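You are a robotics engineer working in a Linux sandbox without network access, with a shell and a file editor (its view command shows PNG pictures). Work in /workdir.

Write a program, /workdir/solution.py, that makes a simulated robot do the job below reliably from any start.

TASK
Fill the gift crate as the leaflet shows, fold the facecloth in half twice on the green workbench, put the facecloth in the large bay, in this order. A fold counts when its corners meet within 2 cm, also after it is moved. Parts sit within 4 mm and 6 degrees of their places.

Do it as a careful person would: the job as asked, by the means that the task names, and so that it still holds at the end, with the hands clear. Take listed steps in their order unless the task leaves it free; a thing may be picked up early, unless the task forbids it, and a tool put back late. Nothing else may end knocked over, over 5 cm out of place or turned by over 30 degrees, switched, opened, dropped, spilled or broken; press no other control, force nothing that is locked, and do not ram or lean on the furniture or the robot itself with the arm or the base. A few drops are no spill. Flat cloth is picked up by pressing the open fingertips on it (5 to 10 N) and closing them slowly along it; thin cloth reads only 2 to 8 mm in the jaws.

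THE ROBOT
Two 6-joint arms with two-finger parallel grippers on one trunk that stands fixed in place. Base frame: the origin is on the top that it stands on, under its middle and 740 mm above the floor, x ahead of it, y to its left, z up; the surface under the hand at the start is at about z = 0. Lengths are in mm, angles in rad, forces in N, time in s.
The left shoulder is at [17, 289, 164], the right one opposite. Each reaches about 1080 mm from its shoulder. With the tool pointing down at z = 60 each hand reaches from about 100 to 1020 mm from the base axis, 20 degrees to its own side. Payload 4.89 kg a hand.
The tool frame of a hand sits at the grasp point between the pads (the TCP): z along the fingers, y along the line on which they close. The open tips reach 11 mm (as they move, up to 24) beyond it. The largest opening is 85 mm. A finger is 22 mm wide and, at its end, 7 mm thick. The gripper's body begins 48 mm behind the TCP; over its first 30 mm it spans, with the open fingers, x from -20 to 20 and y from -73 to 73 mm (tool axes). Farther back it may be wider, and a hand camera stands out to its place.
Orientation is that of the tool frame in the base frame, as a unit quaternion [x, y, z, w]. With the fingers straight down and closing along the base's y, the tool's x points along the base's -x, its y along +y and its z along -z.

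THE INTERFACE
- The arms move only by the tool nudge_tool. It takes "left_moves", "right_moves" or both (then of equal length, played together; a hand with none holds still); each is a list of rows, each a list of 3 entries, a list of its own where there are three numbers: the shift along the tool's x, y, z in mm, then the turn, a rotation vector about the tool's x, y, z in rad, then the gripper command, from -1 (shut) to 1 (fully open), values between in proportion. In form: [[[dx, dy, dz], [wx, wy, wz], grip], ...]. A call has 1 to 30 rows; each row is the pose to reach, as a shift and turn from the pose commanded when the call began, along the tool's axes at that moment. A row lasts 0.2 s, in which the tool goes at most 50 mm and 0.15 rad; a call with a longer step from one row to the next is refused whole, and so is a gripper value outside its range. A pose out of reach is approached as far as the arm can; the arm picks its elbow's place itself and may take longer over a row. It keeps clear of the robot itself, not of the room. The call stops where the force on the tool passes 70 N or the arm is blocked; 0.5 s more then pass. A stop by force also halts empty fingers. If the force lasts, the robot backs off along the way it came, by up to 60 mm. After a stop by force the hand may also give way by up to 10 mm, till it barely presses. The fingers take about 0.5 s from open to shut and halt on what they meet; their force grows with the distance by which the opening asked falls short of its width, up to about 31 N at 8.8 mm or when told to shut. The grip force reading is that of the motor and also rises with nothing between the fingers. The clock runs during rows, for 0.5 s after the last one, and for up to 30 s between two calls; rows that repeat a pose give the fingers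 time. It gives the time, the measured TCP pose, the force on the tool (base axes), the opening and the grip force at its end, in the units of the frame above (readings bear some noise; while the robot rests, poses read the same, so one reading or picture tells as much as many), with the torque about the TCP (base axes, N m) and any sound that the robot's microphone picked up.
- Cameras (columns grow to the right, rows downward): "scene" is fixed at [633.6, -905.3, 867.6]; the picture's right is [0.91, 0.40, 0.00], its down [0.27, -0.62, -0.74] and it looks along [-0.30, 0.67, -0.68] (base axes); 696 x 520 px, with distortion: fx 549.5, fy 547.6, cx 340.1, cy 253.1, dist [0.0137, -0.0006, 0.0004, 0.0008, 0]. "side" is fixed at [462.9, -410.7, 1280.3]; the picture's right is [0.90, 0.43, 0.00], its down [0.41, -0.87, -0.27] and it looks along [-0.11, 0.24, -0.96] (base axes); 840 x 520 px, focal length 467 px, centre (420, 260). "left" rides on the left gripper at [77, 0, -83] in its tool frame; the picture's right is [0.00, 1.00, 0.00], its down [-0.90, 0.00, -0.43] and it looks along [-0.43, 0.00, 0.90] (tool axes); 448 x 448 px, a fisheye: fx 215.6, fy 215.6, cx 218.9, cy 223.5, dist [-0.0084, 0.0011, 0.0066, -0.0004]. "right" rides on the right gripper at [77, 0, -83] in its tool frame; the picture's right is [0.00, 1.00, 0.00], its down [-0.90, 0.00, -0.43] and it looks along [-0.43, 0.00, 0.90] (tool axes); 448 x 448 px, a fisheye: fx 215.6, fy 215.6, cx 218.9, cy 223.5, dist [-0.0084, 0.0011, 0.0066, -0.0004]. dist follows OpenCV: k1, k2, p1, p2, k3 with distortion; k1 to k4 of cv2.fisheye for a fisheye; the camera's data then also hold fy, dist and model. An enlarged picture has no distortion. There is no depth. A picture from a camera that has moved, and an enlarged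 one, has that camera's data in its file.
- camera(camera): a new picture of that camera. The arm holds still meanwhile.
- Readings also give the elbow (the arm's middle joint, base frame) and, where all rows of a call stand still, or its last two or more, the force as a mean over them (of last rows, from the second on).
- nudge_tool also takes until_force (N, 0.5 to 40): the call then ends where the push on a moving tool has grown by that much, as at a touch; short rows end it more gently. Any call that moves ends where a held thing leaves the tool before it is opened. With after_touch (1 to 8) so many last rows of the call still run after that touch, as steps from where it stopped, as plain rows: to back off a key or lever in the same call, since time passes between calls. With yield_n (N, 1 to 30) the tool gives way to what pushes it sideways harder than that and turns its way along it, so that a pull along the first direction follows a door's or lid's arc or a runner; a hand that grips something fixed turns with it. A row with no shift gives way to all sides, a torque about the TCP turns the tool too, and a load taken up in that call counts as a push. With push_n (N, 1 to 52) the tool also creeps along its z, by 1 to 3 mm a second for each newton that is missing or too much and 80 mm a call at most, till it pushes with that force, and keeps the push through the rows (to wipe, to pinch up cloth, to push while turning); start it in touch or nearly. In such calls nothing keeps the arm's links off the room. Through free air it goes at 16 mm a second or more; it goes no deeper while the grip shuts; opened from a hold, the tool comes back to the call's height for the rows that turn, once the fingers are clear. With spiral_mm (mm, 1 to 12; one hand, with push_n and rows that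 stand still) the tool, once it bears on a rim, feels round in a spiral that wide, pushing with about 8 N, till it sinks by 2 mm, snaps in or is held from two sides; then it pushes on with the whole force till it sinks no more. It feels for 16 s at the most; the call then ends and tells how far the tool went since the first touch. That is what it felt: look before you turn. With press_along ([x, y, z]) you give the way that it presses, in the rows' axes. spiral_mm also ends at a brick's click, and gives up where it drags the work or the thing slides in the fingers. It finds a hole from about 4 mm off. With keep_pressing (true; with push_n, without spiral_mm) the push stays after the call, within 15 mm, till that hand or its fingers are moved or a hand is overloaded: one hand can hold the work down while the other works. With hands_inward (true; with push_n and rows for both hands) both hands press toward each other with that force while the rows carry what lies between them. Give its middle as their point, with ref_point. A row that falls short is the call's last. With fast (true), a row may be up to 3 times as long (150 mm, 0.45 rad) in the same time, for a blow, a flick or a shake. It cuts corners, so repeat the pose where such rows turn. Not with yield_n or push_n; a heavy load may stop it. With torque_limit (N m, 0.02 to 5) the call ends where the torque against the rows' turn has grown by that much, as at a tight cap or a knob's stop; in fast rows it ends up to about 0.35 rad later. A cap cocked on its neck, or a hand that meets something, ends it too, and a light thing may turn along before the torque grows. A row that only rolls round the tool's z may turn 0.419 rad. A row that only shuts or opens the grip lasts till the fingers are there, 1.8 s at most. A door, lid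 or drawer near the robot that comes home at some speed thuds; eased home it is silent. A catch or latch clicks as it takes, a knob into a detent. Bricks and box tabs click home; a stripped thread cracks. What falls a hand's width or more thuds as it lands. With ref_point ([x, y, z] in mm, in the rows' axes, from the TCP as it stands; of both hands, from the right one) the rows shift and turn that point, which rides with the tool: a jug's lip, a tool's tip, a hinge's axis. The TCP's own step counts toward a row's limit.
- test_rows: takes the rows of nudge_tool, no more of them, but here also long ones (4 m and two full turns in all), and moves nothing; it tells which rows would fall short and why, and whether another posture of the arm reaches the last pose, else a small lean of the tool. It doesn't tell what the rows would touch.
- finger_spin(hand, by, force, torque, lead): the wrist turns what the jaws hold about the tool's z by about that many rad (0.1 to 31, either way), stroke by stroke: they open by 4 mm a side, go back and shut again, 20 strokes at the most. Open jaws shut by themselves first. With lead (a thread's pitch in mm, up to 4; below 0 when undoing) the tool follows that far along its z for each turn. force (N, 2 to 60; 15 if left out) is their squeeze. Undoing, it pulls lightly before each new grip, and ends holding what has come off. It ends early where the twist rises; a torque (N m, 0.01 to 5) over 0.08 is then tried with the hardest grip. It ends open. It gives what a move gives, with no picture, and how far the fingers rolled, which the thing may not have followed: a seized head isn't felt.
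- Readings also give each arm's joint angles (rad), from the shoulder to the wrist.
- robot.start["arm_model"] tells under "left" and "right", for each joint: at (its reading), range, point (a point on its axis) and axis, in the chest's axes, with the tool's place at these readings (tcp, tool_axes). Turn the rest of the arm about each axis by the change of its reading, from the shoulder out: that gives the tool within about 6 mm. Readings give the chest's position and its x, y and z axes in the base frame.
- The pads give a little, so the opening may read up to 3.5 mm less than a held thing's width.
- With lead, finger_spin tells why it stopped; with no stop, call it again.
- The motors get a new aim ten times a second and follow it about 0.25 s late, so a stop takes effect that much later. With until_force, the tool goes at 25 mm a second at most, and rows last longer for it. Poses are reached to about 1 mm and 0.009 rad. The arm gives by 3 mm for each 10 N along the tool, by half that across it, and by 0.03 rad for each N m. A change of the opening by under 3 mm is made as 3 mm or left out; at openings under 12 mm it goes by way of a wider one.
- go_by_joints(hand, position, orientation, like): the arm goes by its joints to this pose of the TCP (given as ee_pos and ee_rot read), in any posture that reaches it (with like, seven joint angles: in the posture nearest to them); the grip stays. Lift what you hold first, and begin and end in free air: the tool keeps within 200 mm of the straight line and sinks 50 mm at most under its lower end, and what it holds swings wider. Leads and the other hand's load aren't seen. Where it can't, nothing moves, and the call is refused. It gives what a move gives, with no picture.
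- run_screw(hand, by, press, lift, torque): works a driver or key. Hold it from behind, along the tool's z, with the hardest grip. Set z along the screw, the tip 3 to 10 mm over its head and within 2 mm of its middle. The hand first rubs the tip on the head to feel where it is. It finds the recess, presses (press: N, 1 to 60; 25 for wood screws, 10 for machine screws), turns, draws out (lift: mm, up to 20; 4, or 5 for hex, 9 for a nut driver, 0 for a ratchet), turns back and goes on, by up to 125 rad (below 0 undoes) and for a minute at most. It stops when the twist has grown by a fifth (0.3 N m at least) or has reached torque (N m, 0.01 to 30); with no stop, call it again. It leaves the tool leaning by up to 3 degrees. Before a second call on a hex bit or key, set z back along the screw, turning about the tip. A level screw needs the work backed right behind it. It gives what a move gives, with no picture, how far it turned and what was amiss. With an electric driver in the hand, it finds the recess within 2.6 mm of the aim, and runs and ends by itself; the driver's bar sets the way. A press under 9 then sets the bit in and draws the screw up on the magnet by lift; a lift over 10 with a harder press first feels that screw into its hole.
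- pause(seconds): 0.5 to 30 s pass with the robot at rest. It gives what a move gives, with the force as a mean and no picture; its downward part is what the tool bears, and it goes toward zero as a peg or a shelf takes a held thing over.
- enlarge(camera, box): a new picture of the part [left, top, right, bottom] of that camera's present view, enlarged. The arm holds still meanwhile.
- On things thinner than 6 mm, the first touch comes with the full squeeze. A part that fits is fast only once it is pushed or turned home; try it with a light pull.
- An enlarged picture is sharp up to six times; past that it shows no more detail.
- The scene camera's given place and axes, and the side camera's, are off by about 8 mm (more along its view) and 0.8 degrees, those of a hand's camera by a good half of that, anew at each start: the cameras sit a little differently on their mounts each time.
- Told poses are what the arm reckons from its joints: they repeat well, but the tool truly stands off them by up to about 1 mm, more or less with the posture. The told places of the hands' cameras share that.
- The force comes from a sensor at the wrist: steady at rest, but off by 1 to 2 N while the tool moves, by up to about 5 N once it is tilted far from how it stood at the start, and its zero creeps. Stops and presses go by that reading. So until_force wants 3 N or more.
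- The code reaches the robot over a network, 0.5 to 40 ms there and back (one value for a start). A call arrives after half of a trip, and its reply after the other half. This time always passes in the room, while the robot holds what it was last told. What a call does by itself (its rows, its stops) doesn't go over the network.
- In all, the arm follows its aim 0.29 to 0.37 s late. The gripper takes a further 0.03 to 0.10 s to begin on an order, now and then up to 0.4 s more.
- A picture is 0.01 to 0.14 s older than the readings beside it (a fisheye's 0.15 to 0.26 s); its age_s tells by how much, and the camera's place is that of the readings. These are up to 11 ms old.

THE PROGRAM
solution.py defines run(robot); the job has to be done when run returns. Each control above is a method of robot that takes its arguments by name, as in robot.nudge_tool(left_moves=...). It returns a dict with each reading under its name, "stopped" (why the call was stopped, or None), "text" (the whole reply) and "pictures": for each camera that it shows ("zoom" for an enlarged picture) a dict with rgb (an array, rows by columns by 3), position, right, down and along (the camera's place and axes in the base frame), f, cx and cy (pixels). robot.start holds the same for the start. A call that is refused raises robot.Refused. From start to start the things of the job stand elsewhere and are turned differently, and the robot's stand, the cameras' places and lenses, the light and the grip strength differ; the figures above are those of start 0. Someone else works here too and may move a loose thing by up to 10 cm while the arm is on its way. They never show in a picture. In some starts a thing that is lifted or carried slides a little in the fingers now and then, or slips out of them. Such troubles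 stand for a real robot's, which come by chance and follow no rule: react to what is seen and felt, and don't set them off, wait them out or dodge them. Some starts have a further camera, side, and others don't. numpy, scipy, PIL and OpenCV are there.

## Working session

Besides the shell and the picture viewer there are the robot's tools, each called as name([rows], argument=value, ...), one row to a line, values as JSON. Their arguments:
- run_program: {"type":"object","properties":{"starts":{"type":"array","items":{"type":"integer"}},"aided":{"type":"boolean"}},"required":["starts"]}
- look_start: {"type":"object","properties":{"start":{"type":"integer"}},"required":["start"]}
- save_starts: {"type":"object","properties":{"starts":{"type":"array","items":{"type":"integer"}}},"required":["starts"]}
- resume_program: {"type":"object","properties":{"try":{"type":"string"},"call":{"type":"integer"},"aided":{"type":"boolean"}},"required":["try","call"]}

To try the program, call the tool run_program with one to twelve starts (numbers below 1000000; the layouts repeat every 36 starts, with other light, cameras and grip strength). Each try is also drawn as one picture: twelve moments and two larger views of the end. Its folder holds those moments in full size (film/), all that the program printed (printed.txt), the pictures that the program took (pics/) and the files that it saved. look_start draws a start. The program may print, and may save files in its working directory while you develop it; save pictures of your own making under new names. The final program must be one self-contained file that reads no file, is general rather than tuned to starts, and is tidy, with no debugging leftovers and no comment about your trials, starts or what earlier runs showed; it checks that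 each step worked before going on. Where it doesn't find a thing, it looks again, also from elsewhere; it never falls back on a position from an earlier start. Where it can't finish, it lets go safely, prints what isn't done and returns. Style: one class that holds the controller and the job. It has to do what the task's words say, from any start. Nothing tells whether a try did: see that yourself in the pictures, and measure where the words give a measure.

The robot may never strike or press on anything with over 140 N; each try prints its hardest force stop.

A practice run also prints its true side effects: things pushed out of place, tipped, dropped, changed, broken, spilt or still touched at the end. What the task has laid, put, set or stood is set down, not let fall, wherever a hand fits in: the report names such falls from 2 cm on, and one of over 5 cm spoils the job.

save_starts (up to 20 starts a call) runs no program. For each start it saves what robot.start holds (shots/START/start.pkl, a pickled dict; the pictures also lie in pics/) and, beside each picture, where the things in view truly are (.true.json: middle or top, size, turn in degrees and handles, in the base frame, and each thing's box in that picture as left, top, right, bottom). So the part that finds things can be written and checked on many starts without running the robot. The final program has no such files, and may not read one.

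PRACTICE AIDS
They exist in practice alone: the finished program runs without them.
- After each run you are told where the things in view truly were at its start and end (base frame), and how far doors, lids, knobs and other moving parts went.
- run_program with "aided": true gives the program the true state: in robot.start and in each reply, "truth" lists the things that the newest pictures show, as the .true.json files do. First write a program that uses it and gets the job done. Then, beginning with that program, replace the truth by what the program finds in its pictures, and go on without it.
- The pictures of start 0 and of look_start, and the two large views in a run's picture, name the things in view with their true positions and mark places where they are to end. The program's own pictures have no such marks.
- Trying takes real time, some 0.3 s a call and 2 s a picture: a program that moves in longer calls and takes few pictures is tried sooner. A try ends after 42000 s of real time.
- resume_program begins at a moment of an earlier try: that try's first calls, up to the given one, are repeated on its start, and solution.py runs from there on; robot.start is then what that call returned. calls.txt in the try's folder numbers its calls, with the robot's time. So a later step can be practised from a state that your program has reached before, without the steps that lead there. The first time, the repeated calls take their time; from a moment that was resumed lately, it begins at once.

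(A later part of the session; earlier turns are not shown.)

```bash
cd /workdir; cat parts/00_head.py parts/90_job.py parts/30_scene.py
```

```text
"""Fill the gift crate, fold the facecloth in half twice and lay it in the large bay.

A pose is [x, y, z, lean_x, lean_y, yaw]: the tool points straight down, is turned by yaw
about the vertical and then leant by the level rotation vector (lean_x, lean_y).
Lengths are in mm, angles in rad, forces in N.
"""
import itertools

import cv2
import numpy as np
from scipy import ndimage
from scipy.optimize import least_squares
from scipy.spatial.distance import cdist
from scipy.spatial.transform import Rotation

HANDS = ("left", "right")
UP = np.array([0.0, 0.0, 1.0])
TOOL_DOWN = np.diag([-1.0, 1.0, -1.0])
FULL_GAP = 85.0

MOUNT_SLACK = (5.0, 5.0, 8.0, 0.01, 0.01, 0.01)
SLACK_FREE = (30.0, 30.0, 10.0, 0.2, 0.2, 0.4)
SLACK_NEAR = (5.0, 5.0, 3.0, 0.05, 0.05, 0.1)
SLACK_FIXED = (0.3, 0.3, 0.3, 0.003, 0.003, 0.003)
SLACK_LEVEL = (30.0, 30.0, 0.01, 1e-4, 1e-4, 0.3)
SLACK_RESTING = (10.0, 10.0, 0.2, 0.002, 0.002, 0.2)
SLACK_COARSE = (30.0, 30.0, 5.0, 0.01, 0.01, 0.3)

NAMES = {"long": "long divider", "short": "short divider", "pink": "pink bottle", "teal": "teal flask",
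         "orange": "orange bottle", "purple": "purple jar", "blue": "blue bottle"}

# Hue, its spread and the least saturation.
COLOURS = {"wood": (42.0, 12.5, 0.25), "brown": (20.0, 10.0, 0.28), "orange": (24.0, 9.0, 0.58),
           "bench": (132.0, 34.0, 0.08), "teal": (177.0, 11.0, 0.45), "blue": (218.0, 16.0, 0.4),
           "purple": (272.0, 20.0, 0.3), "pink": (342.0, 20.0, 0.18), "white": (0.0, 180.0, 0.0)}

BOARD_TOP = 8.0
CRATE_HALF = (126.0, 129.0, 20.0)
CRATE_FLOOR, SLOT_TOP, CRATE_RIM = 5.0, 36.5, 40.0
# The middle of the large bay along the crate's x, and its half size.
LARGE_BAY = (27.0, 93.0, 123.0)
DIVIDERS = {"long": (122.5, 2.0, 18.0), "short": (22.5, 2.0, 18.0)}
# Radius, heights of shoulder and neck, radius of the cap, whole height.
BOTTLES = {"pink": (19.2, 52.0, 62.0, 10.1, 84.0), "teal": (20.0, 71.0, 79.0, 12.0, 96.0),
           "orange": (19.8, 59.5, 67.0, 16.7, 86.0), "purple": (20.5, 39.0, 41.5, 20.3, 56.0),
           "blue": (19.5, 52.0, 61.0, 13.8, 78.0)}
# The leaflet's steps: each part with its place in the crate, x towards the large bay, and its turn.
STEPS = ([("long", -72.0, 0.0, np.pi / 2)] + [("short", -97.0, y, 0.0) for y in (-75.0, -25.0, 25.0, 75.0)]
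         + [(kind, -97.0, 50.0 * bay - 100.0, 0.0) for bay, kind in enumerate(("pink", "teal", "orange", "purple", "blue"))])
LEAFLET_HALF = 210.0
LEAFLET_FACE = ((96.0, 2.0), (-45.0, 265.0))
CLOTH_SIDE = 300.0
# A pinch: the opening it starts with, and how far it lies from the side and from the held edge of the cloth.
PINCH_GAP, PINCH_ASIDE, PINCH_INSET = 50.0, 24.0, 46.0
PINCH_FORCE = 7.0
PACKET_GAP, RELEASE_GAP = 78.0, 34.0
# How far from the edge the inner fingertip rests to take up a hem, the end of the strip and the twice folded cloth.
HEM_REACH, STRIP_REACH, PACKET_REACH = 33.0, 36.0, 62.0
# The tilt that lowers the outer fingertip to the bench beside several layers.
LAYERS_TILT = 0.25
# How far the hem and the end of the strip come to lie beyond the fingers that let them go.
HEM_FLAP, STRIP_FLAP = 32.0, 26.0
# In the second fold the upper hem lies inside and gains, so it is laid a little slack and towards its near end.
HEM_SLACK, HEM_SHIFT = 12.0, 10.0
# The least opening of fingers that hold two layers.
TWO_LAYERS = 5.6


class Job:
    """The controller of both arms and the job that they do."""

    def __init__(self, robot):
        self.robot = robot
        self.start = robot.start
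        self.now = dict(robot.start)
        self.gap = {hand: FULL_GAP for hand in HANDS}
        self.mount = {hand: np.zeros(6) for hand in HANDS}
        self.lens = {hand: self.lens_in_tool(hand) for hand in HANDS}
        self.gain = {hand: np.ones(3) for hand in HANDS}
        self.held = {hand: None for hand in HANDS}
        self.things = {}
        self.bench = np.zeros((0, 2), np.float32)
        self.leaflet_home = None
        self.cloth = None
        self.peeled = False
        self.lane = None
        self.strips = []
        self.seated = []
        self.tried = []
        self.chance = np.random.default_rng(0)
        self.obstacles = {"mast": self.rings([(z, 36.0) for z in np.arange(0.0, 1000.0, 40.0)])[::3]}

    # ------------------------------------------------------------------ the job

    def prepare(self):
        """Set the cameras right and learn where everything is."""
        for hand in HANDS:
            self.balance(self.as_view(self.start["pictures"][hand], hand))
        self.right_arms()
        self.overview(["crate", "leaflet"])
        self.calibrate("left")
        self.measure_leaflet("left")
        self.leaflet_home = self.spot(self.things["leaflet"])
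        reaches = ([-97.0, 100.0, 60.0], [20.0, 0.0, 190.0], [100.0, -250.0, 30.0], [60.0, -400.0, 30.0])
        self.make_room([("right", self.at(self.things["crate"]["place"] + reach)) for reach in reaches], ["left"])
        self.park("left")
        self.calibrate("right")

    def fill_crate(self):
        self.survey()
        self.make_room_to_pick(self.loose())
        for step in STEPS:
            self.fill(step)

    def stow_cloth(self):
        """Fold the cloth and put it into the large bay; if it does not lie neatly there, it is folded anew."""
        self.make_room_to_fold()
        for allowed in (21.5, 23.0, 26.0, 40.0):
            corners = self.fold_cloth()
            try:
                if self.place_cloth(corners, allowed):
                    return
            except RuntimeError as trouble:
                print("Trying again:", trouble)
        raise RuntimeError("the facecloth does not lie folded in the large bay")

    def empty_hands(self):
        for hand in HANDS:
            if self.held[hand]:
                self.set_down(hand)
        if self.lane is not None:
            self.let_cloth_go()

    def park_both(self):
        for hand in HANDS:
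            self.park(hand)

    def run(self):
        """Do the steps in their order as far as they can be done, tidy up and say what is left."""
        steps = [("fill the crate", self.fill_crate), ("fold the facecloth and put it in the large bay", self.stow_cloth)]
        try:
            self.prepare()
            while steps:
                steps[0][1]()
                steps.pop(0)
        except Exception as trouble:
            print("Stopped:", trouble)
        for tidy in (self.empty_hands, self.return_leaflet, self.park_both):
            try:
                tidy()
            except Exception as trouble:
                print("While tidying up:", trouble)
        print("Not done: " + "; ".join(name for name, _ in steps) if steps else "The job is done.")

    # ------------------------------------------------------------------ knowing the scene

    def surface(self, kind):
        """Points all over a thing, in its own frame."""
        def grid(*spans):
            return np.array(list(itertools.product(*spans)))

        if kind == "crate":
            points = grid(np.linspace(-1.0, 1.0, 43), np.linspace(-1.0, 1.0, 44), (10.0, 25.0, CRATE_RIM)) * [*CRATE_HALF[:2], 1.0]
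            return points[np.any(np.abs(points[:, :2]) > np.array(CRATE_HALF[:2]) - 7.0, axis=1)]
        if kind == "leaflet":
            return np.array([[x, y, z] for x, z in np.linspace(*LEAFLET_FACE, 21) for y in np.linspace(-LEAFLET_HALF, LEAFLET_HALF, 29)])
        if kind in DIVIDERS:
            length, thickness, height = DIVIDERS[kind]
            return grid(np.linspace(-length, length, int(length / 3)), (-thickness, thickness), np.linspace(-height, height, 5))
        radius, shoulder, neck, cap_radius, height = BOTTLES[kind]
        levels = np.linspace(0.0, height, 14)
        return self.rings(zip(levels - height / 2, np.interp(levels, (shoulder, neck), (radius, cap_radius))))[::2]

    def note(self, name, thing):
        """Remember where a thing is, or with None that it is there no more."""
        if thing is None:
            self.things.pop(name, None)
            self.obstacles.pop(name, None)
            return
        self.things[name] = thing
        self.obstacles[name] = self.placed(thing, self.surface(thing["kind"]))
        if name == "crate":
            for step in self.seated:
                self.obstacles[step] = self.placed(self.goal(step), self.surface(step[0]))

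    def goal(self, step, lift=0.0):
        """A part at its place in the crate, or so much above it."""
        kind, x, y, yaw = step
        half_height = DIVIDERS[kind][2] if kind in DIVIDERS else BOTTLES[kind][4] / 2
        crate = self.things["crate"]
        return self.thing(kind, self.placed(crate, [x, y, CRATE_FLOOR + half_height + lift]), crate["axes"] @ self.turn(UP * yaw))

    @staticmethod
    def patch(middle, half_x, half_y):
        return np.array([[x, y, 0.0] for x in (-half_x, 0.0, half_x) for y in (-half_y, 0.0, half_y)]) + middle

    def levelled(self, thing):
        """A crate or leaflet set flat on the bench."""
        return dict(thing, place=thing["place"] * [1.0, 1.0, 0.0], axes=self.turn(UP * self.bearing(thing["axes"][:, 0])))

    def rim(self):
        return self.placed(self.things["crate"], self.patch(UP * CRATE_RIM, *CRATE_HALF[:2]))

    def widen_bench(self, view):
        """Add what a view shows of the green top to the known outline of the bench."""
        green = cv2.morphologyEx((self.shade(view, "bench") > 0.5).astype(np.uint8), cv2.MORPH_OPEN, np.ones((5, 5)))
        for contour in sorted(cv2.findContours(green, cv2.RETR_EXTERNAL, cv2.CHAIN_APPROX_SIMPLE)[0], key=cv2.contourArea)[-1:]:
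            points = self.on_level(view, contour[:, 0], 0.0)[:, :2]
            points = np.r_[self.bench, points[np.abs(points).max(axis=1) < 900.0]].astype(np.float32)
            self.bench = cv2.convexHull(points)[:, 0]

    def bench_room(self, points):
        """How far the outermost of these points lies inside the edge of the bench."""
        return min(cv2.pointPolygonTest(self.bench, point[:2], True) for point in np.atleast_2d(points).tolist())

    def overview(self, names):
        """Find the crate, the leaflet or both from high above, from one place after another."""
        finders = {name: find for name, find in (("crate", self.find_crate), ("leaflet", self.find_leaflet)) if name in names}
        for hand, eye in (("left", (490.0, 120.0)), ("left", (600.0, -20.0)), ("right", (520.0, -250.0)), ("left", (450.0, 300.0))):
            if self.held[hand]:
                continue
            pose = self.pose(hand)
            self.move(hand, self.at(pose, max(pose[2], 430.0), pose[5]))
            self.travel(hand, self.over(hand, eye, 540.0, 0.0, 0.3), gap=FULL_GAP)
            view = self.look(hand)
            self.balance(view)
            self.widen_bench(view)
            for name in list(finders):
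                thing = finders[name]([view])
                if thing["support"] > 0.45:
                    self.note(name, thing)
                    del finders[name]
            if not finders:
                return
        raise RuntimeError(f"the {next(iter(finders))} was not found")

    def find_crate_again(self, hand):
        eyes = [self.things["crate"]["place"] + [30.0, y, 560.0] for y in (0.0, -80.0, 80.0)]
        for view in self.look_from(hand, eyes, self.rim(), 170.0):
            crate = self.find_crate([view])
            if crate["support"] > 0.45:
                self.note("crate", crate)
                return
        self.overview(["crate"])

    def calibrate(self, hand):
        """Find how a hand's camera truly sits, from views of the crate that all have to agree."""
        side = 1.0 if hand == "left" else -1.0
        for _ in range(3):
            views = []
            for x, y, z, yaw in ((-30.0, 150.0, 470.0, 0.2), (70.0, -110.0, 430.0, -1.4), (20.0, 0.0, 270.0, -2.9),
                                 (10.0, 30.0, 260.0, -1.5), (0.0, 0.0, 265.0, 0.1), (10.0, 40.0, 330.0, 1.2)):
                eyes = [self.things["crate"]["place"] + [x + out, side * y, z + rise] for rise in (0.0, 50.0) for out in (0.0, 50.0)]
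                views += self.look_from(hand, eyes, self.rim(), 25.0, [side * yaw, side * yaw * 0.8])
            self.mount[hand] = np.zeros(6)
            crate = self.fit(self.levelled(self.things["crate"]), views, 20.0, SLACK_LEVEL, calibrate=hand)
            if len(views) > 3 and min(self.fit(crate, [view], 1.5, SLACK_LEVEL)["support"] for view in views) > 0.5:
                self.note("crate", crate)
                return
            self.mount[hand] = np.zeros(6)
            self.find_crate_again(hand)
        raise RuntimeError(f"the {hand} camera could not be checked against the crate")

    def measure_leaflet(self, hand):
        for reach in (20.0, None):
            leaflet = self.things["leaflet"]
            eyes = [self.placed(leaflet, [x, y, 560.0]) for x in (260.0, 340.0) for y in (0.0, 100.0, -100.0)]
            views = self.look_from(hand, eyes, self.corners(leaflet), 25.0 if reach else 130.0)
            leaflet = self.fit(leaflet, views, reach, SLACK_COARSE) if reach or not views else self.find_leaflet(views)
            if leaflet["support"] > 0.5:
                self.note("leaflet", self.levelled(self.fit(self.levelled(leaflet), views, 12.0, SLACK_LEVEL)))
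                return

    def survey(self):
        """Find the parts that are still loose: on the right of the crate from above, then from the sides, then all over the bench."""
        rounds = (((-330.0, 290.0, 230.0), (("right", -110.0, -60.0, 540.0), ("right", 140.0, 70.0, 540.0), ("right", 90.0, -130.0, 540.0))),
                  ((-290.0, 220.0, 170.0), (("right", 40.0, -240.0, 380.0), ("right", 210.0, -40.0, 400.0), ("right", 30.0, 210.0, 400.0))),
                  ((0.0, 260.0, 260.0), (("right", -10.0, -100.0, 540.0), ("left", 150.0, 30.0, 540.0), ("left", -20.0, 130.0, 540.0))),
                  ((330.0, 290.0, 230.0), (("left", -70.0, 90.0, 540.0), ("left", 140.0, -70.0, 540.0))))
        doubted = self.loose()
        for (aside, half_x, half_y), stations in rounds:
            middle, views = np.array([470.0, self.things["crate"]["place"][1] + aside, 0.0]), []
            for hand, *eye in stations:
                eye = middle + eye + self.chance.uniform(-20.0, 20.0, 3)
                eyes = [eye - [x, y, z] for z in (0.0, 60.0) for y in (0.0, 80.0) for x in (0.0, 60.0)]
                views += self.look_from(hand, eyes, self.patch(middle + UP * 20.0, half_x, half_y), 20.0)
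            for view in views:
                self.widen_bench(view)
            while doubted:
                name = doubted.pop()
                if self.fit(self.things[name], views, 4.0, SLACK_NEAR)["support"] < 0.45:
                    self.note(name, None)
            self.add_parts(views)
            if not self.missing():
                return

    def missing(self):
        """The kinds of the parts that are neither in their places nor known to lie loose."""
        kinds = [step[0] for step in STEPS if step not in self.seated]
        for name in self.loose():
            if self.things[name]["kind"] in kinds:
                kinds.remove(self.things[name]["kind"])
        return kinds

    def add_parts(self, views):
        found = [self.find_bottle(kind, views) for kind in self.missing() if kind in BOTTLES]
        if any(kind in DIVIDERS for kind in self.missing()):
            known = [self.goal(step) for step in self.seated] + [self.things[name] for name in self.loose()]
            found += [thing for thing in self.find_dividers(views) if not any(self.inside(other, thing["place"], 8.0) for other in known)]
        for thing in found:
            if thing and thing["kind"] in self.missing():
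                self.note_loose(self.settled(thing, views, 8.0))

    def note_loose(self, thing):
        self.note(next(name for name in (f"{thing['kind']} {number}" for number in itertools.count()) if name not in self.things), thing)

    def loose(self, kind=None):
        return [name for name, thing in self.things.items()
                if name not in ("crate", "leaflet") and kind in (None, thing["kind"])]
```

```bash
cd /workdir; grep -A14 "PRINT Stopped" runs/055_start20/log.txt | cut -c1-200; grep -A22 "PRINT Stopped" runs/055_start36/log.txt | cut -c1-200; head -c 2500 runs/055_start20/log.txt
```

```text
PRINT Stopped: the left camera could not be checked against the crate Traceback (most recent call last):
  File "solution.py", line 2327, in run
    self.prepare()
    ~~~~~~~~~~~~^^
  File "solution.py", line 2286, in prepare
    self.calibrate("left")
    ~~~~~~~~~~~~~~^^^^^^^^
  File "solution.py", line 2404, in g
    r = f(s, *a, **k)
  File "solution.py", line 1002, in calibrate
    raise RuntimeError(f"the {hand} camera could not be checked against the crate")
RuntimeError: the left camera could not be checked against the crate

PRINT Not done: fill the crate; fold the facecloth and put it in the large bay
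END 44 71.7
PRINT Stopped: the left arm was stopped: it cannot get there Traceback (most recent call last):
  File "solution.py", line 2329, in run
    steps[0][1]()
    ~~~~~~~~~~~^^
  File "solution.py", line 2302, in stow_cloth
    self.make_room_to_fold()
    ~~~~~~~~~~~~~~~~~~~~~~^^
  File "solution.py", line 2440, in make_room_to_fold
    def make_room_to_fold(s): super().make_room_to_fold(); log('LANE', s.lane, s.strips); s.leaf = None; del s.leaf
                              ~~~~~~~~~~~~~~~~~~~~~~~~~^^
  File "solution.py", line 1848, in make_room_to_fold
    if not enough or not self.slide_leaflet(spot):
                         ~~~~~~~~~~~~~~~~~~^^^^^^
  File "solution.py", line 2404, in g
    r = f(s, *a, **k)
  File "solution.py", line 1555, in slide_leaflet
    self.go(hand, self.backed(self.pose(hand), 80.0), step=20.0)
    ~~~~~~~^^^^^^^^^^^^^^^^^^^^^^^^^^^^^^^^^^^^^^^^^^^^^^^^^^^^^
  File "solution.py", line 388, in go
    raise RuntimeError(f"the {hand} arm was stopped: {self.now['stopped']}")
RuntimeError: the left arm was stopped: it cannot get there

> slide_leaflet call 384 t 575.5 [204.6, -104.83, -0.18]
KEY 8
> overview call 0 t 0.0 ['crate', 'leaflet']
   note v1 crate crate@[499.7, -62.5, 3.9] z[0.0, -0.0, 1.0] yaw1.0 sup0.90 TRUE [507.0, -56.0, 20.0] yaw 91.0 tilt 0
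   note v1 leaflet leaflet@[191.5, -74.0, -1.9] z[-0.002, -0.001, 1.0] yaw4.0 sup0.71
> calibrate call 3 t 2.8 left
  > find_crate_again call 14 t 22.2 left
     note v7 crate crate@[505.6, -51.5, 2.9] z[0.003, -0.002, 1.0] yaw1.4 sup0.98 TRUE [507.0, -56.0, 20.0] yaw 91.0 tilt 0
  > find_crate_again call 27 t 43.3 left
     note v13 crate crate@[507.7, -52.9, 3.8] z[0.001, -0.002, 1.0] yaw1.4 sup0.98 TRUE [507.0, -56.0, 20.0] yaw 91.0 tilt 0
  > find_crate_again call 40 t 64.2 left
     note v19 crate crate@[505.2, -53.2, 3.3] z[0.003, -0.001, 1.0] yaw1.2 sup0.98 TRUE [507.0, -56.0, 20.0] yaw 91.0 tilt 0
PRINT Stopped: the left camera could not be checked against the crate Traceback (most recent call last):
  File "solution.py", line 2327, in run
    self.prepare()
    ~~~~~~~~~~~~^^
  File "solution.py", line 2286, in prepare
    self.calibrate("left")
    ~~~~~~~~~~~~~~^^^^^^^^
  File "solution.py", line 2404, in g
    r = f(s, *a, **k)
  File "solution.py", line 1002, in calibrate
    raise RuntimeError(f"the {hand} camera could not be checked against the crate")
RuntimeError: the left camera could not be checked against the crate

PRINT Not done: fill the crate; fold the facecloth and put it in the large bay
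END 44 71.7
```

```bash
cd /workdir; cat parts/10_motion.py
```

```text
    # ------------------------------------------------------------------ geometry

    @staticmethod
    def turn(vector):
        return Rotation.from_rotvec(vector).as_matrix()

    @staticmethod
    def unit(vector):
        vector = np.asarray(vector, float)
        return vector / max(np.linalg.norm(vector), 1e-9)

    @staticmethod
    def heading(angle):
        return np.array([np.cos(angle), np.sin(angle), 0.0])

    @staticmethod
    def bearing(vector):
        return float(np.arctan2(vector[1], vector[0]))

    @staticmethod
    def wrap(angle, near=0.0, period=2 * np.pi):
        return near + (angle - near + period / 2) % period - period / 2

    @staticmethod
    def at(point, z=None, yaw=0.0, lean=(0.0, 0.0)):
        """A pose at this point, or over it at the height z."""
        return np.array([point[0], point[1], point[2] if z is None else z, lean[0], lean[1], yaw], float)

    @staticmethod
    def shifted(pose, shift):
        return np.asarray(pose, float) + np.r_[shift, 0.0, 0.0, 0.0]

    def near(self, pose, other):
        """The same pose with its yaw changed by whole turns to that of another."""
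        return self.at(pose, None, self.wrap(pose[5], other[5]), pose[3:5])

    def lean_to(self, way, angle):
        """The lean that swings the fingertips towards a level direction."""
        return (np.cross(self.unit([way[0], way[1], 0.0]), UP) * angle)[:2]

    def axes(self, pose):
        return self.turn([pose[3], pose[4], 0.0]) @ self.turn([0.0, 0.0, pose[5]]) @ TOOL_DOWN

    def pose_of(self, hand, point, axes):
        """The pose with these tool axes, its yaw in the range that the wrist has there."""
        swing = np.cross(-UP, axes[:, 2])
        lean = self.unit(swing) * np.arctan2(np.linalg.norm(swing), -axes[2, 2])
        yaw = self.bearing((self.turn(-lean) @ axes @ TOOL_DOWN)[:, 0])
        return self.unwound(hand, self.at(point, None, yaw, lean))

    # ------------------------------------------------------------------ the arms' shape

    @staticmethod
    def other(hand):
        return HANDS[1 - HANDS.index(hand)]

    @staticmethod
    def base(hand):
        return np.array([60.0, 420.0 if hand == "left" else -420.0, 164.0])

    def outward(self, hand, point):
        """The heading of the arm that holds its tool upright at this point."""
        way = np.asarray(point[:2]) - self.base(hand)[:2]
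        aside = np.arcsin(134.0 / max(np.linalg.norm(way), 134.0))
        return self.bearing(way) + (aside if hand == "left" else -aside)

    def twist(self, hand, pose):
        """How far the wrist is rolled from the middle of its range, in the sense of the yaw."""
        axes = self.axes(pose)
        cross = np.cross(axes[:, 2], np.cross(UP, self.heading(self.outward(hand, pose[:3] - 242.0 * axes[:, 2]))))
        return -np.arctan2(cross @ axes[:, 1], -cross @ axes[:, 0])

    def unwound(self, hand, pose):
        """The same pose with its yaw changed by whole turns into the range of the wrist."""
        twist = self.twist(hand, pose)
        return self.at(pose, None, self.wrap(pose[5] - twist, self.outward(hand, pose)) + twist, pose[3:5])

    def posture(self, hand, pose):
        """Joint angles and link capsules of the elbow-up arm at a pose; None if out of reach."""
        side = 1.0 if hand == "right" else -1.0
        axes, base = self.axes(pose), self.base(hand)
        wrist = pose[:3] - 242.0 * axes[:, 2]
        if np.linalg.norm((wrist - base)[:2]) < 150.0:
            return None
        heading = self.outward(hand, wrist)
        ahead = self.heading(heading)
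        inward = side * np.cross(UP, ahead)
        cross = side * np.cross(axes[:, 2], inward)
        if np.linalg.norm(cross) < 0.25:
            return None
        cross = self.unit(cross)
        knuckle = wrist - 100.0 * cross
        forearm_end = knuckle - 127.0 * inward
        out, rise = (forearm_end - base) @ ahead, forearm_end[2] - base[2]
        span = np.hypot(out, rise)
        if not 170.0 < span < 795.0:
            return None
        shoulder_lean = np.arctan2(out, rise) - np.arccos((425.0**2 + span**2 - 392.0**2) / (850.0 * span))
        elbow_bend = np.pi - np.arccos((425.0**2 + 392.0**2 - span**2) / (850.0 * 392.0))
        pitch = shoulder_lean + elbow_bend - np.arctan2(cross @ ahead, cross[2]) + np.pi / 2
        bend = np.arccos(np.clip(axes[:, 2] @ inward, -1.0, 1.0))
        roll = side * np.arctan2(cross @ axes[:, 1], -cross @ axes[:, 0])
        joints = np.array([side * heading, shoulder_lean, 0.0, elbow_bend, pitch, bend, roll])
        limits = np.array(self.start["arm_model"][hand]["range"])
        if np.any((joints < limits[:, 0] + 0.03)[[0, 1, 3, 4, 5, 6]] | (joints > limits[:, 1] - 0.03)[[0, 1, 3, 4, 5, 6]]):
            return None
        shoulder = base + 138.0 * inward
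        elbow = shoulder + 425.0 * (np.sin(shoulder_lean) * ahead + np.cos(shoulder_lean) * UP)
        camera = pose[:3] + axes @ [80.0, 0.0, -98.0]
        links = [(shoulder, elbow, 59.0), (shoulder + 20.0 * inward, base, 62.0), (elbow + 9.0 * inward, elbow - 111.0 * inward, 57.0),
                 (elbow - 131.0 * inward, forearm_end, 41.0), (forearm_end - 20.0 * inward, knuckle + 5.0 * inward, 43.0),
                 (knuckle - 10.0 * cross, wrist + 10.0 * cross, 43.0), (wrist - 20.0 * axes[:, 2], pose[:3] - 115.0 * axes[:, 2], 42.0),
                 (camera, pose[:3] - 125.0 * axes[:, 2], 26.0)]
        return {"joints": joints, "links": links}

    @staticmethod
    def tip_reach(gap):
        """How far the fingertips stand beyond the TCP."""
        return float(np.interp(gap, [0, 20, 43, 60, 75, 85], [24.0, 24.0, 22.0, 19.0, 15.0, 11.0]))

    def hand_boxes(self, gap):
        """The gripper as boxes (middle, half size) in the tool frame."""
        tip, half = self.tip_reach(gap), gap / 2
        boxes = [((0.0, 0.0, -70.0), (20.0, 62.0 + 0.13 * gap, 22.0))]
        for side in (-1.0, 1.0):
            boxes.append(((0.0, side * (half + 3.75), tip - 19.0), (11.0, 3.75, 19.0)))
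            boxes.append(((0.0, side * (half + 10.0), tip - 38.0), (14.0, 10.0, 10.0)))
            boxes.append(((0.0, side * (half + 17.0), tip - 58.0), (19.0, 20.0, 10.0)))
        return boxes

    @staticmethod
    def link_distance(points, a, b):
        along = np.clip((points - a) @ (b - a) / ((b - a) @ (b - a)), 0.0, 1.0)
        return np.linalg.norm(points - a - along[:, None] * (b - a), axis=1)

    def arm_spheres(self, hand, pose, gap, fingers=True):
        """An arm with its gripper as spheres: rows of middle and radius."""
        posture = self.posture(hand, pose)
        links = [(a, b, radius + (0.0 if number else 15.0)) for number, (a, b, radius) in enumerate(posture["links"] if posture else [])]
        spheres = [np.c_[np.linspace(a, b, 2 + int(np.linalg.norm(b - a) / 30)), np.full(2 + int(np.linalg.norm(b - a) / 30), radius)]
                   for a, b, radius in links]
        for y, z, radius in ((gap / 2, 10.0, 14.0), (gap / 2 + 8.0, -20.0, 18.0), (gap / 4 + 28.0, -55.0, 26.0), (20.0, -90.0, 34.0))[0 if fingers else 2:]:
            spheres.append(np.c_[pose[:3] + np.array([[0.0, y, z], [0.0, -y, z]]) @ self.axes(pose).T, [radius] * 2])
        return np.concatenate(spheres)

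    @staticmethod
    def spheres_apart(first, second):
        return float((cdist(first[:, :3], second[:, :3]) - first[:, 3:] - second[:, 3]).min())

    def arms_apart(self, poses, gap=FULL_GAP, fingers=True):
        return self.spheres_apart(*(self.arm_spheres(hand, poses[hand], gap, fingers) for hand in HANDS))

    def clearance(self, hand, pose, gap=FULL_GAP, ignore=(), load=True, only_arm=False, pinching=False):
        """The least distance of arm, gripper and load from the known things and the bench top.

        A hand that pinches cloth has none of the things between its fingers, and its low wrist keeps farther off them.
        """
        posture = self.posture(hand, pose)
        if posture is None:
            return -1000.0
        axes = self.axes(pose)
        least = min(min(a[2], b[2]) - radius for a, b, radius in posture["links"])
        clouds = [cloud for name, cloud in self.obstacles.items() if name not in ignore]
        points = np.concatenate(clouds) if clouds else np.full((1, 3), 1e4)
        for number, (a, b, radius) in enumerate(posture["links"]):
            nearest = self.link_distance(points[points[:, 2] > min(a[2], b[2]) - radius - 100.0], a, b).min(initial=1e4)
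            least = min(least, nearest - radius - (20.0 if pinching and number > 2 else 0.0))
        if only_arm:
            return float(least)
        local = (points[np.linalg.norm(points - pose[:3], axis=1) < 260.0] - pose[:3]) @ axes
        boxes = self.hand_boxes(gap)
        if pinching:
            boxes.append(((0.0, 0.0, self.tip_reach(gap) - 19.0), (11.0, gap / 2, 19.0)))
        if load and self.held[hand]:
            corners = self.corners(self.held[hand])
            boxes.append(((corners.max(axis=0) + corners.min(axis=0)) / 2, np.ptp(corners, axis=0) / 2))
        for middle, half in boxes:
            beyond = np.abs(local - middle) - half
            apart = np.linalg.norm(np.maximum(beyond, 0.0), axis=1) + np.minimum(beyond.max(axis=1), 0.0)
            least = min(least, apart.min(initial=1e4))
            if middle[2] < -25.0:
                least = min(least, pose[2] + axes[2] @ middle - np.abs(axes[2]) @ half)
        return float(least)

    def way_clearance(self, hand, path, gap, floor=-np.inf):
        """The least clearance along a path, from the things and from the other arm; it ends early under the floor."""
        other, least = self.other(hand), np.inf
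        spheres = self.arm_spheres(other, self.pose(other), self.gap[other])
        for a, b in zip(path, path[1:]):
            for pose in np.linspace(a, b, 2 + int(np.linalg.norm((b - a) * [1, 1, 1, 200, 200, 100]) / 30))[1:]:
                apart = self.spheres_apart(self.arm_spheres(hand, pose, gap), spheres)
                least = min(least, self.clearance(hand, pose, gap), apart - 18.0)
                if least <= floor:
                    return least
        return least

    def ways(self, hand, here, goal):
        """Paths from one pose to another: up, across and down at first, then by ever other detours."""
        top = max(here[2], goal[2])
        for pull, rise in sorted(itertools.product((0.0, 70.0, 140.0, -80.0), (0.0, 30.0, 70.0, 130.0, 210.0, 300.0)),
                                 key=lambda way: abs(way[0]) + way[1]):
            ends = [self.at(pose, min(top + rise, max(top, 480.0)), pose[5], pose[3:5]) for pose in (here, goal)]
            middle = (ends[0] + ends[1]) / 2
            middle = self.shifted(middle, pull * self.unit((self.base(hand) - middle[:3]) * [1, 1, 0]))
            if min(here[2], goal[2]) > 230.0 and not pull and not rise:
                yield [here, goal]
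            yield [here, ends[0], middle, ends[1], goal]
        chance = np.random.default_rng(0)
        for spread in np.linspace(60.0, 220.0, 250):
            vias = [self.shifted(pose, chance.uniform(-spread, spread, 3) + 60.0 * UP) for pose in (here, goal)]
            yield [here, *(self.at(via, max(via[2], 160.0), via[5], via[3:5]) for via in vias), goal]

    def plan_way(self, hand, goal, gap):
        """The first of the ways that keeps clear, or else the clearest, and its clearance."""
        here, best = self.pose(hand), (-np.inf, [goal])
        wanted = min(28.0, self.clearance(hand, here, gap), self.way_clearance(hand, [goal, goal], gap)) - 4.0
        for number, path in enumerate(self.ways(hand, here, goal)):
            least = self.way_clearance(hand, path, gap, best[0] + 1.0)
            if least > best[0] + 1.0:
                best = (least, [pose for before, pose in zip(path, path[1:]) if np.abs(pose - before).max() > 1e-6] or [goal])
            if best[0] >= wanted or (number >= 24 and best[0] > 12.0):
                break
        return best

    # ------------------------------------------------------------------ moving

    def call(self, name, **arguments):
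        try:
            reply = getattr(self.robot, name)(**arguments)
        except self.robot.Refused as refusal:
            raise RuntimeError(f"the robot refused a call: {refusal}") from refusal
        self.now.update(reply)
        return reply

    def tool(self, hand):
        """The measured place and axes of a tool."""
        return np.array(self.now[hand + "_ee_pos"], float), Rotation.from_quat(self.now[hand + "_ee_rot"]).as_matrix()

    def pose(self, hand):
        return self.pose_of(hand, *self.tool(hand))

    def opening(self, hand):
        return self.now[hand + "_finger_gap"]

    def row(self, hand, shift=(0.0, 0.0, 0.0), turn=(0.0, 0.0, 0.0)):
        return [[float(v) for v in shift], [float(v) for v in turn], float(2.0 * self.gap[hand] / FULL_GAP - 1.0)]

    def drive(self, paths, step=46.0, **options):
        """Lead one or both hands through equally many poses. True if they got to the end."""
        paths = {hand: [np.asarray(pose, float) for pose in path] for hand, path in paths.items()}
        last = {hand: self.pose(hand) for hand in paths}
        for _ in range(40):
            last = {hand: self.near(self.pose(hand), last[hand]) for hand in paths}
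            origin = {hand: self.tool(hand) for hand in paths}
            rows = {hand: [] for hand in paths}
            first = next(iter(paths))
            while paths[first] and len(rows[first]) < 30:
                ways = {hand: path[0] - last[hand] for hand, path in paths.items()}
                count = max(1, int(np.ceil(max(max(np.linalg.norm(way[:3]) / step,
                                                   (np.linalg.norm(way[3:5]) + abs(way[5])) / min(0.135, step / 110))
                                               for way in ways.values()))))
                for hand, (place, axes) in origin.items():
                    last[hand] = last[hand] + ways[hand] / count
                    turn = Rotation.from_matrix(axes.T @ self.axes(last[hand])).as_rotvec()
                    rows[hand].append(self.row(hand, axes.T @ (last[hand][:3] - place), turn))
                    if count == 1:
                        paths[hand].pop(0)
                if max(np.linalg.norm(made[-1][1]) for made in rows.values()) > 2.3:
                    break
            if self.call("nudge_tool", **{hand + "_moves": made for hand, made in rows.items()}, **options)["stopped"]:
                return False
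            if any(np.linalg.norm(self.tool(hand)[0] - last[hand][:3]) > 16.0 for hand in paths):
                self.now["stopped"] = "it cannot get there"
                return False
            if not paths[first]:
                return True
        return False

    def move(self, hand, *path, gap=None, **options):
        if gap is not None:
            self.gap[hand] = float(gap)
        return self.drive({hand: path}, **options)

    def set_gap(self, hands, gap, rows=1, **options):
        """Open or shut one or both grippers where they stand; more rows make it slower."""
        moves = {}
        for hand in [hands] if isinstance(hands, str) else hands:
            moves[hand + "_moves"] = []
            for between in np.linspace(self.gap[hand], gap, rows + 1)[1:]:
                self.gap[hand] = float(between)
                moves[hand + "_moves"].append(self.row(hand))
        return self.call("nudge_tool", **moves, **options)

    def go(self, hand, *path, **options):
        if not self.move(hand, *path, **options):
            raise RuntimeError(f"the {hand} arm was stopped: {self.now['stopped']}")

    def go_exactly(self, hand, goal, **options):
        for _ in range(3):
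            self.go(hand, goal, **options)
            if np.abs((self.pose(hand) - goal) * [1, 1, 0.5, 60, 60, 120]).max() < 0.15:
                break

    def back_out(self, hand):
        """Bring a hand that stands too near to something, or at the end of its reach, step by step to where it has more room."""
        def room(pose):
            return self.way_clearance(hand, [pose, pose], self.gap[hand])

        home, path = self.home(hand), [self.pose(hand)]
        while len(path) < 8 and room(path[-1]) < 15.0:
            poses = [self.shifted(path[-1], 25.0 * self.unit(way)) for way in itertools.product((0, -1, 1), (0, -1, 1), (0, 1))]
            path.append(max(poses, key=lambda pose: room(pose) - np.linalg.norm((pose - home)[:3]) / 50.0))
        self.move(hand, *path, step=20.0)

    def travel(self, hand, goal, gap=None):
        """Go to a pose by a way that keeps clear of everything known; an empty other hand makes room."""
        goal = self.unwound(hand, goal)
        widest = max(self.gap[hand], gap or 0.0)
        least, path = self.plan_way(hand, goal, widest)
        if least < 10.0 and not self.held[self.other(hand)] and not self.parked(self.other(hand)) and not self.parked(hand, goal):
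            self.park(self.other(hand))
            least, path = self.plan_way(hand, goal, widest)
        if least < -4.0:
            self.back_out(hand)
            least, path = self.plan_way(hand, goal, widest)
        if least < -4.0:
            raise RuntimeError(f"no clear way for the {hand} arm")
        self.go(hand, *path, gap=gap, step=36.0 if self.held[hand] else 46.0)

    def home(self, hand):
        """A pose out of the way: as far to the arm's own side as the things there allow."""
        side = 1.0 if hand == "left" else -1.0
        poses = [self.at(self.base(hand) + 430.0 * self.heading(-side * angle), 420.0) for angle in (-0.1, 0.1, 0.3, 0.5, 0.7)]
        return max(poses, key=lambda pose: min(self.clearance(hand, pose, only_arm=True), 35.0))

    def parked(self, hand, pose=None):
        return np.linalg.norm((self.pose(hand) if pose is None else pose)[:3] - self.home(hand)[:3]) < 30.0

    def park(self, hand):
        if not self.parked(hand):
            self.travel(hand, self.home(hand))

    def right_arms(self):
        """Bring an arm that stands in another posture into the one with the elbow up."""
        for hand in HANDS:
            posture = self.posture(hand, self.pose(hand))
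            if posture is None or np.abs(posture["joints"] - self.now[hand + "_joint angles"]).max() > 0.4:
                self.call("go_by_joints", hand=hand, position=self.home(hand)[:3].tolist(), orientation=[0, 1, 0, 0],
                          like=self.posture(hand, self.home(hand))["joints"].tolist())
```

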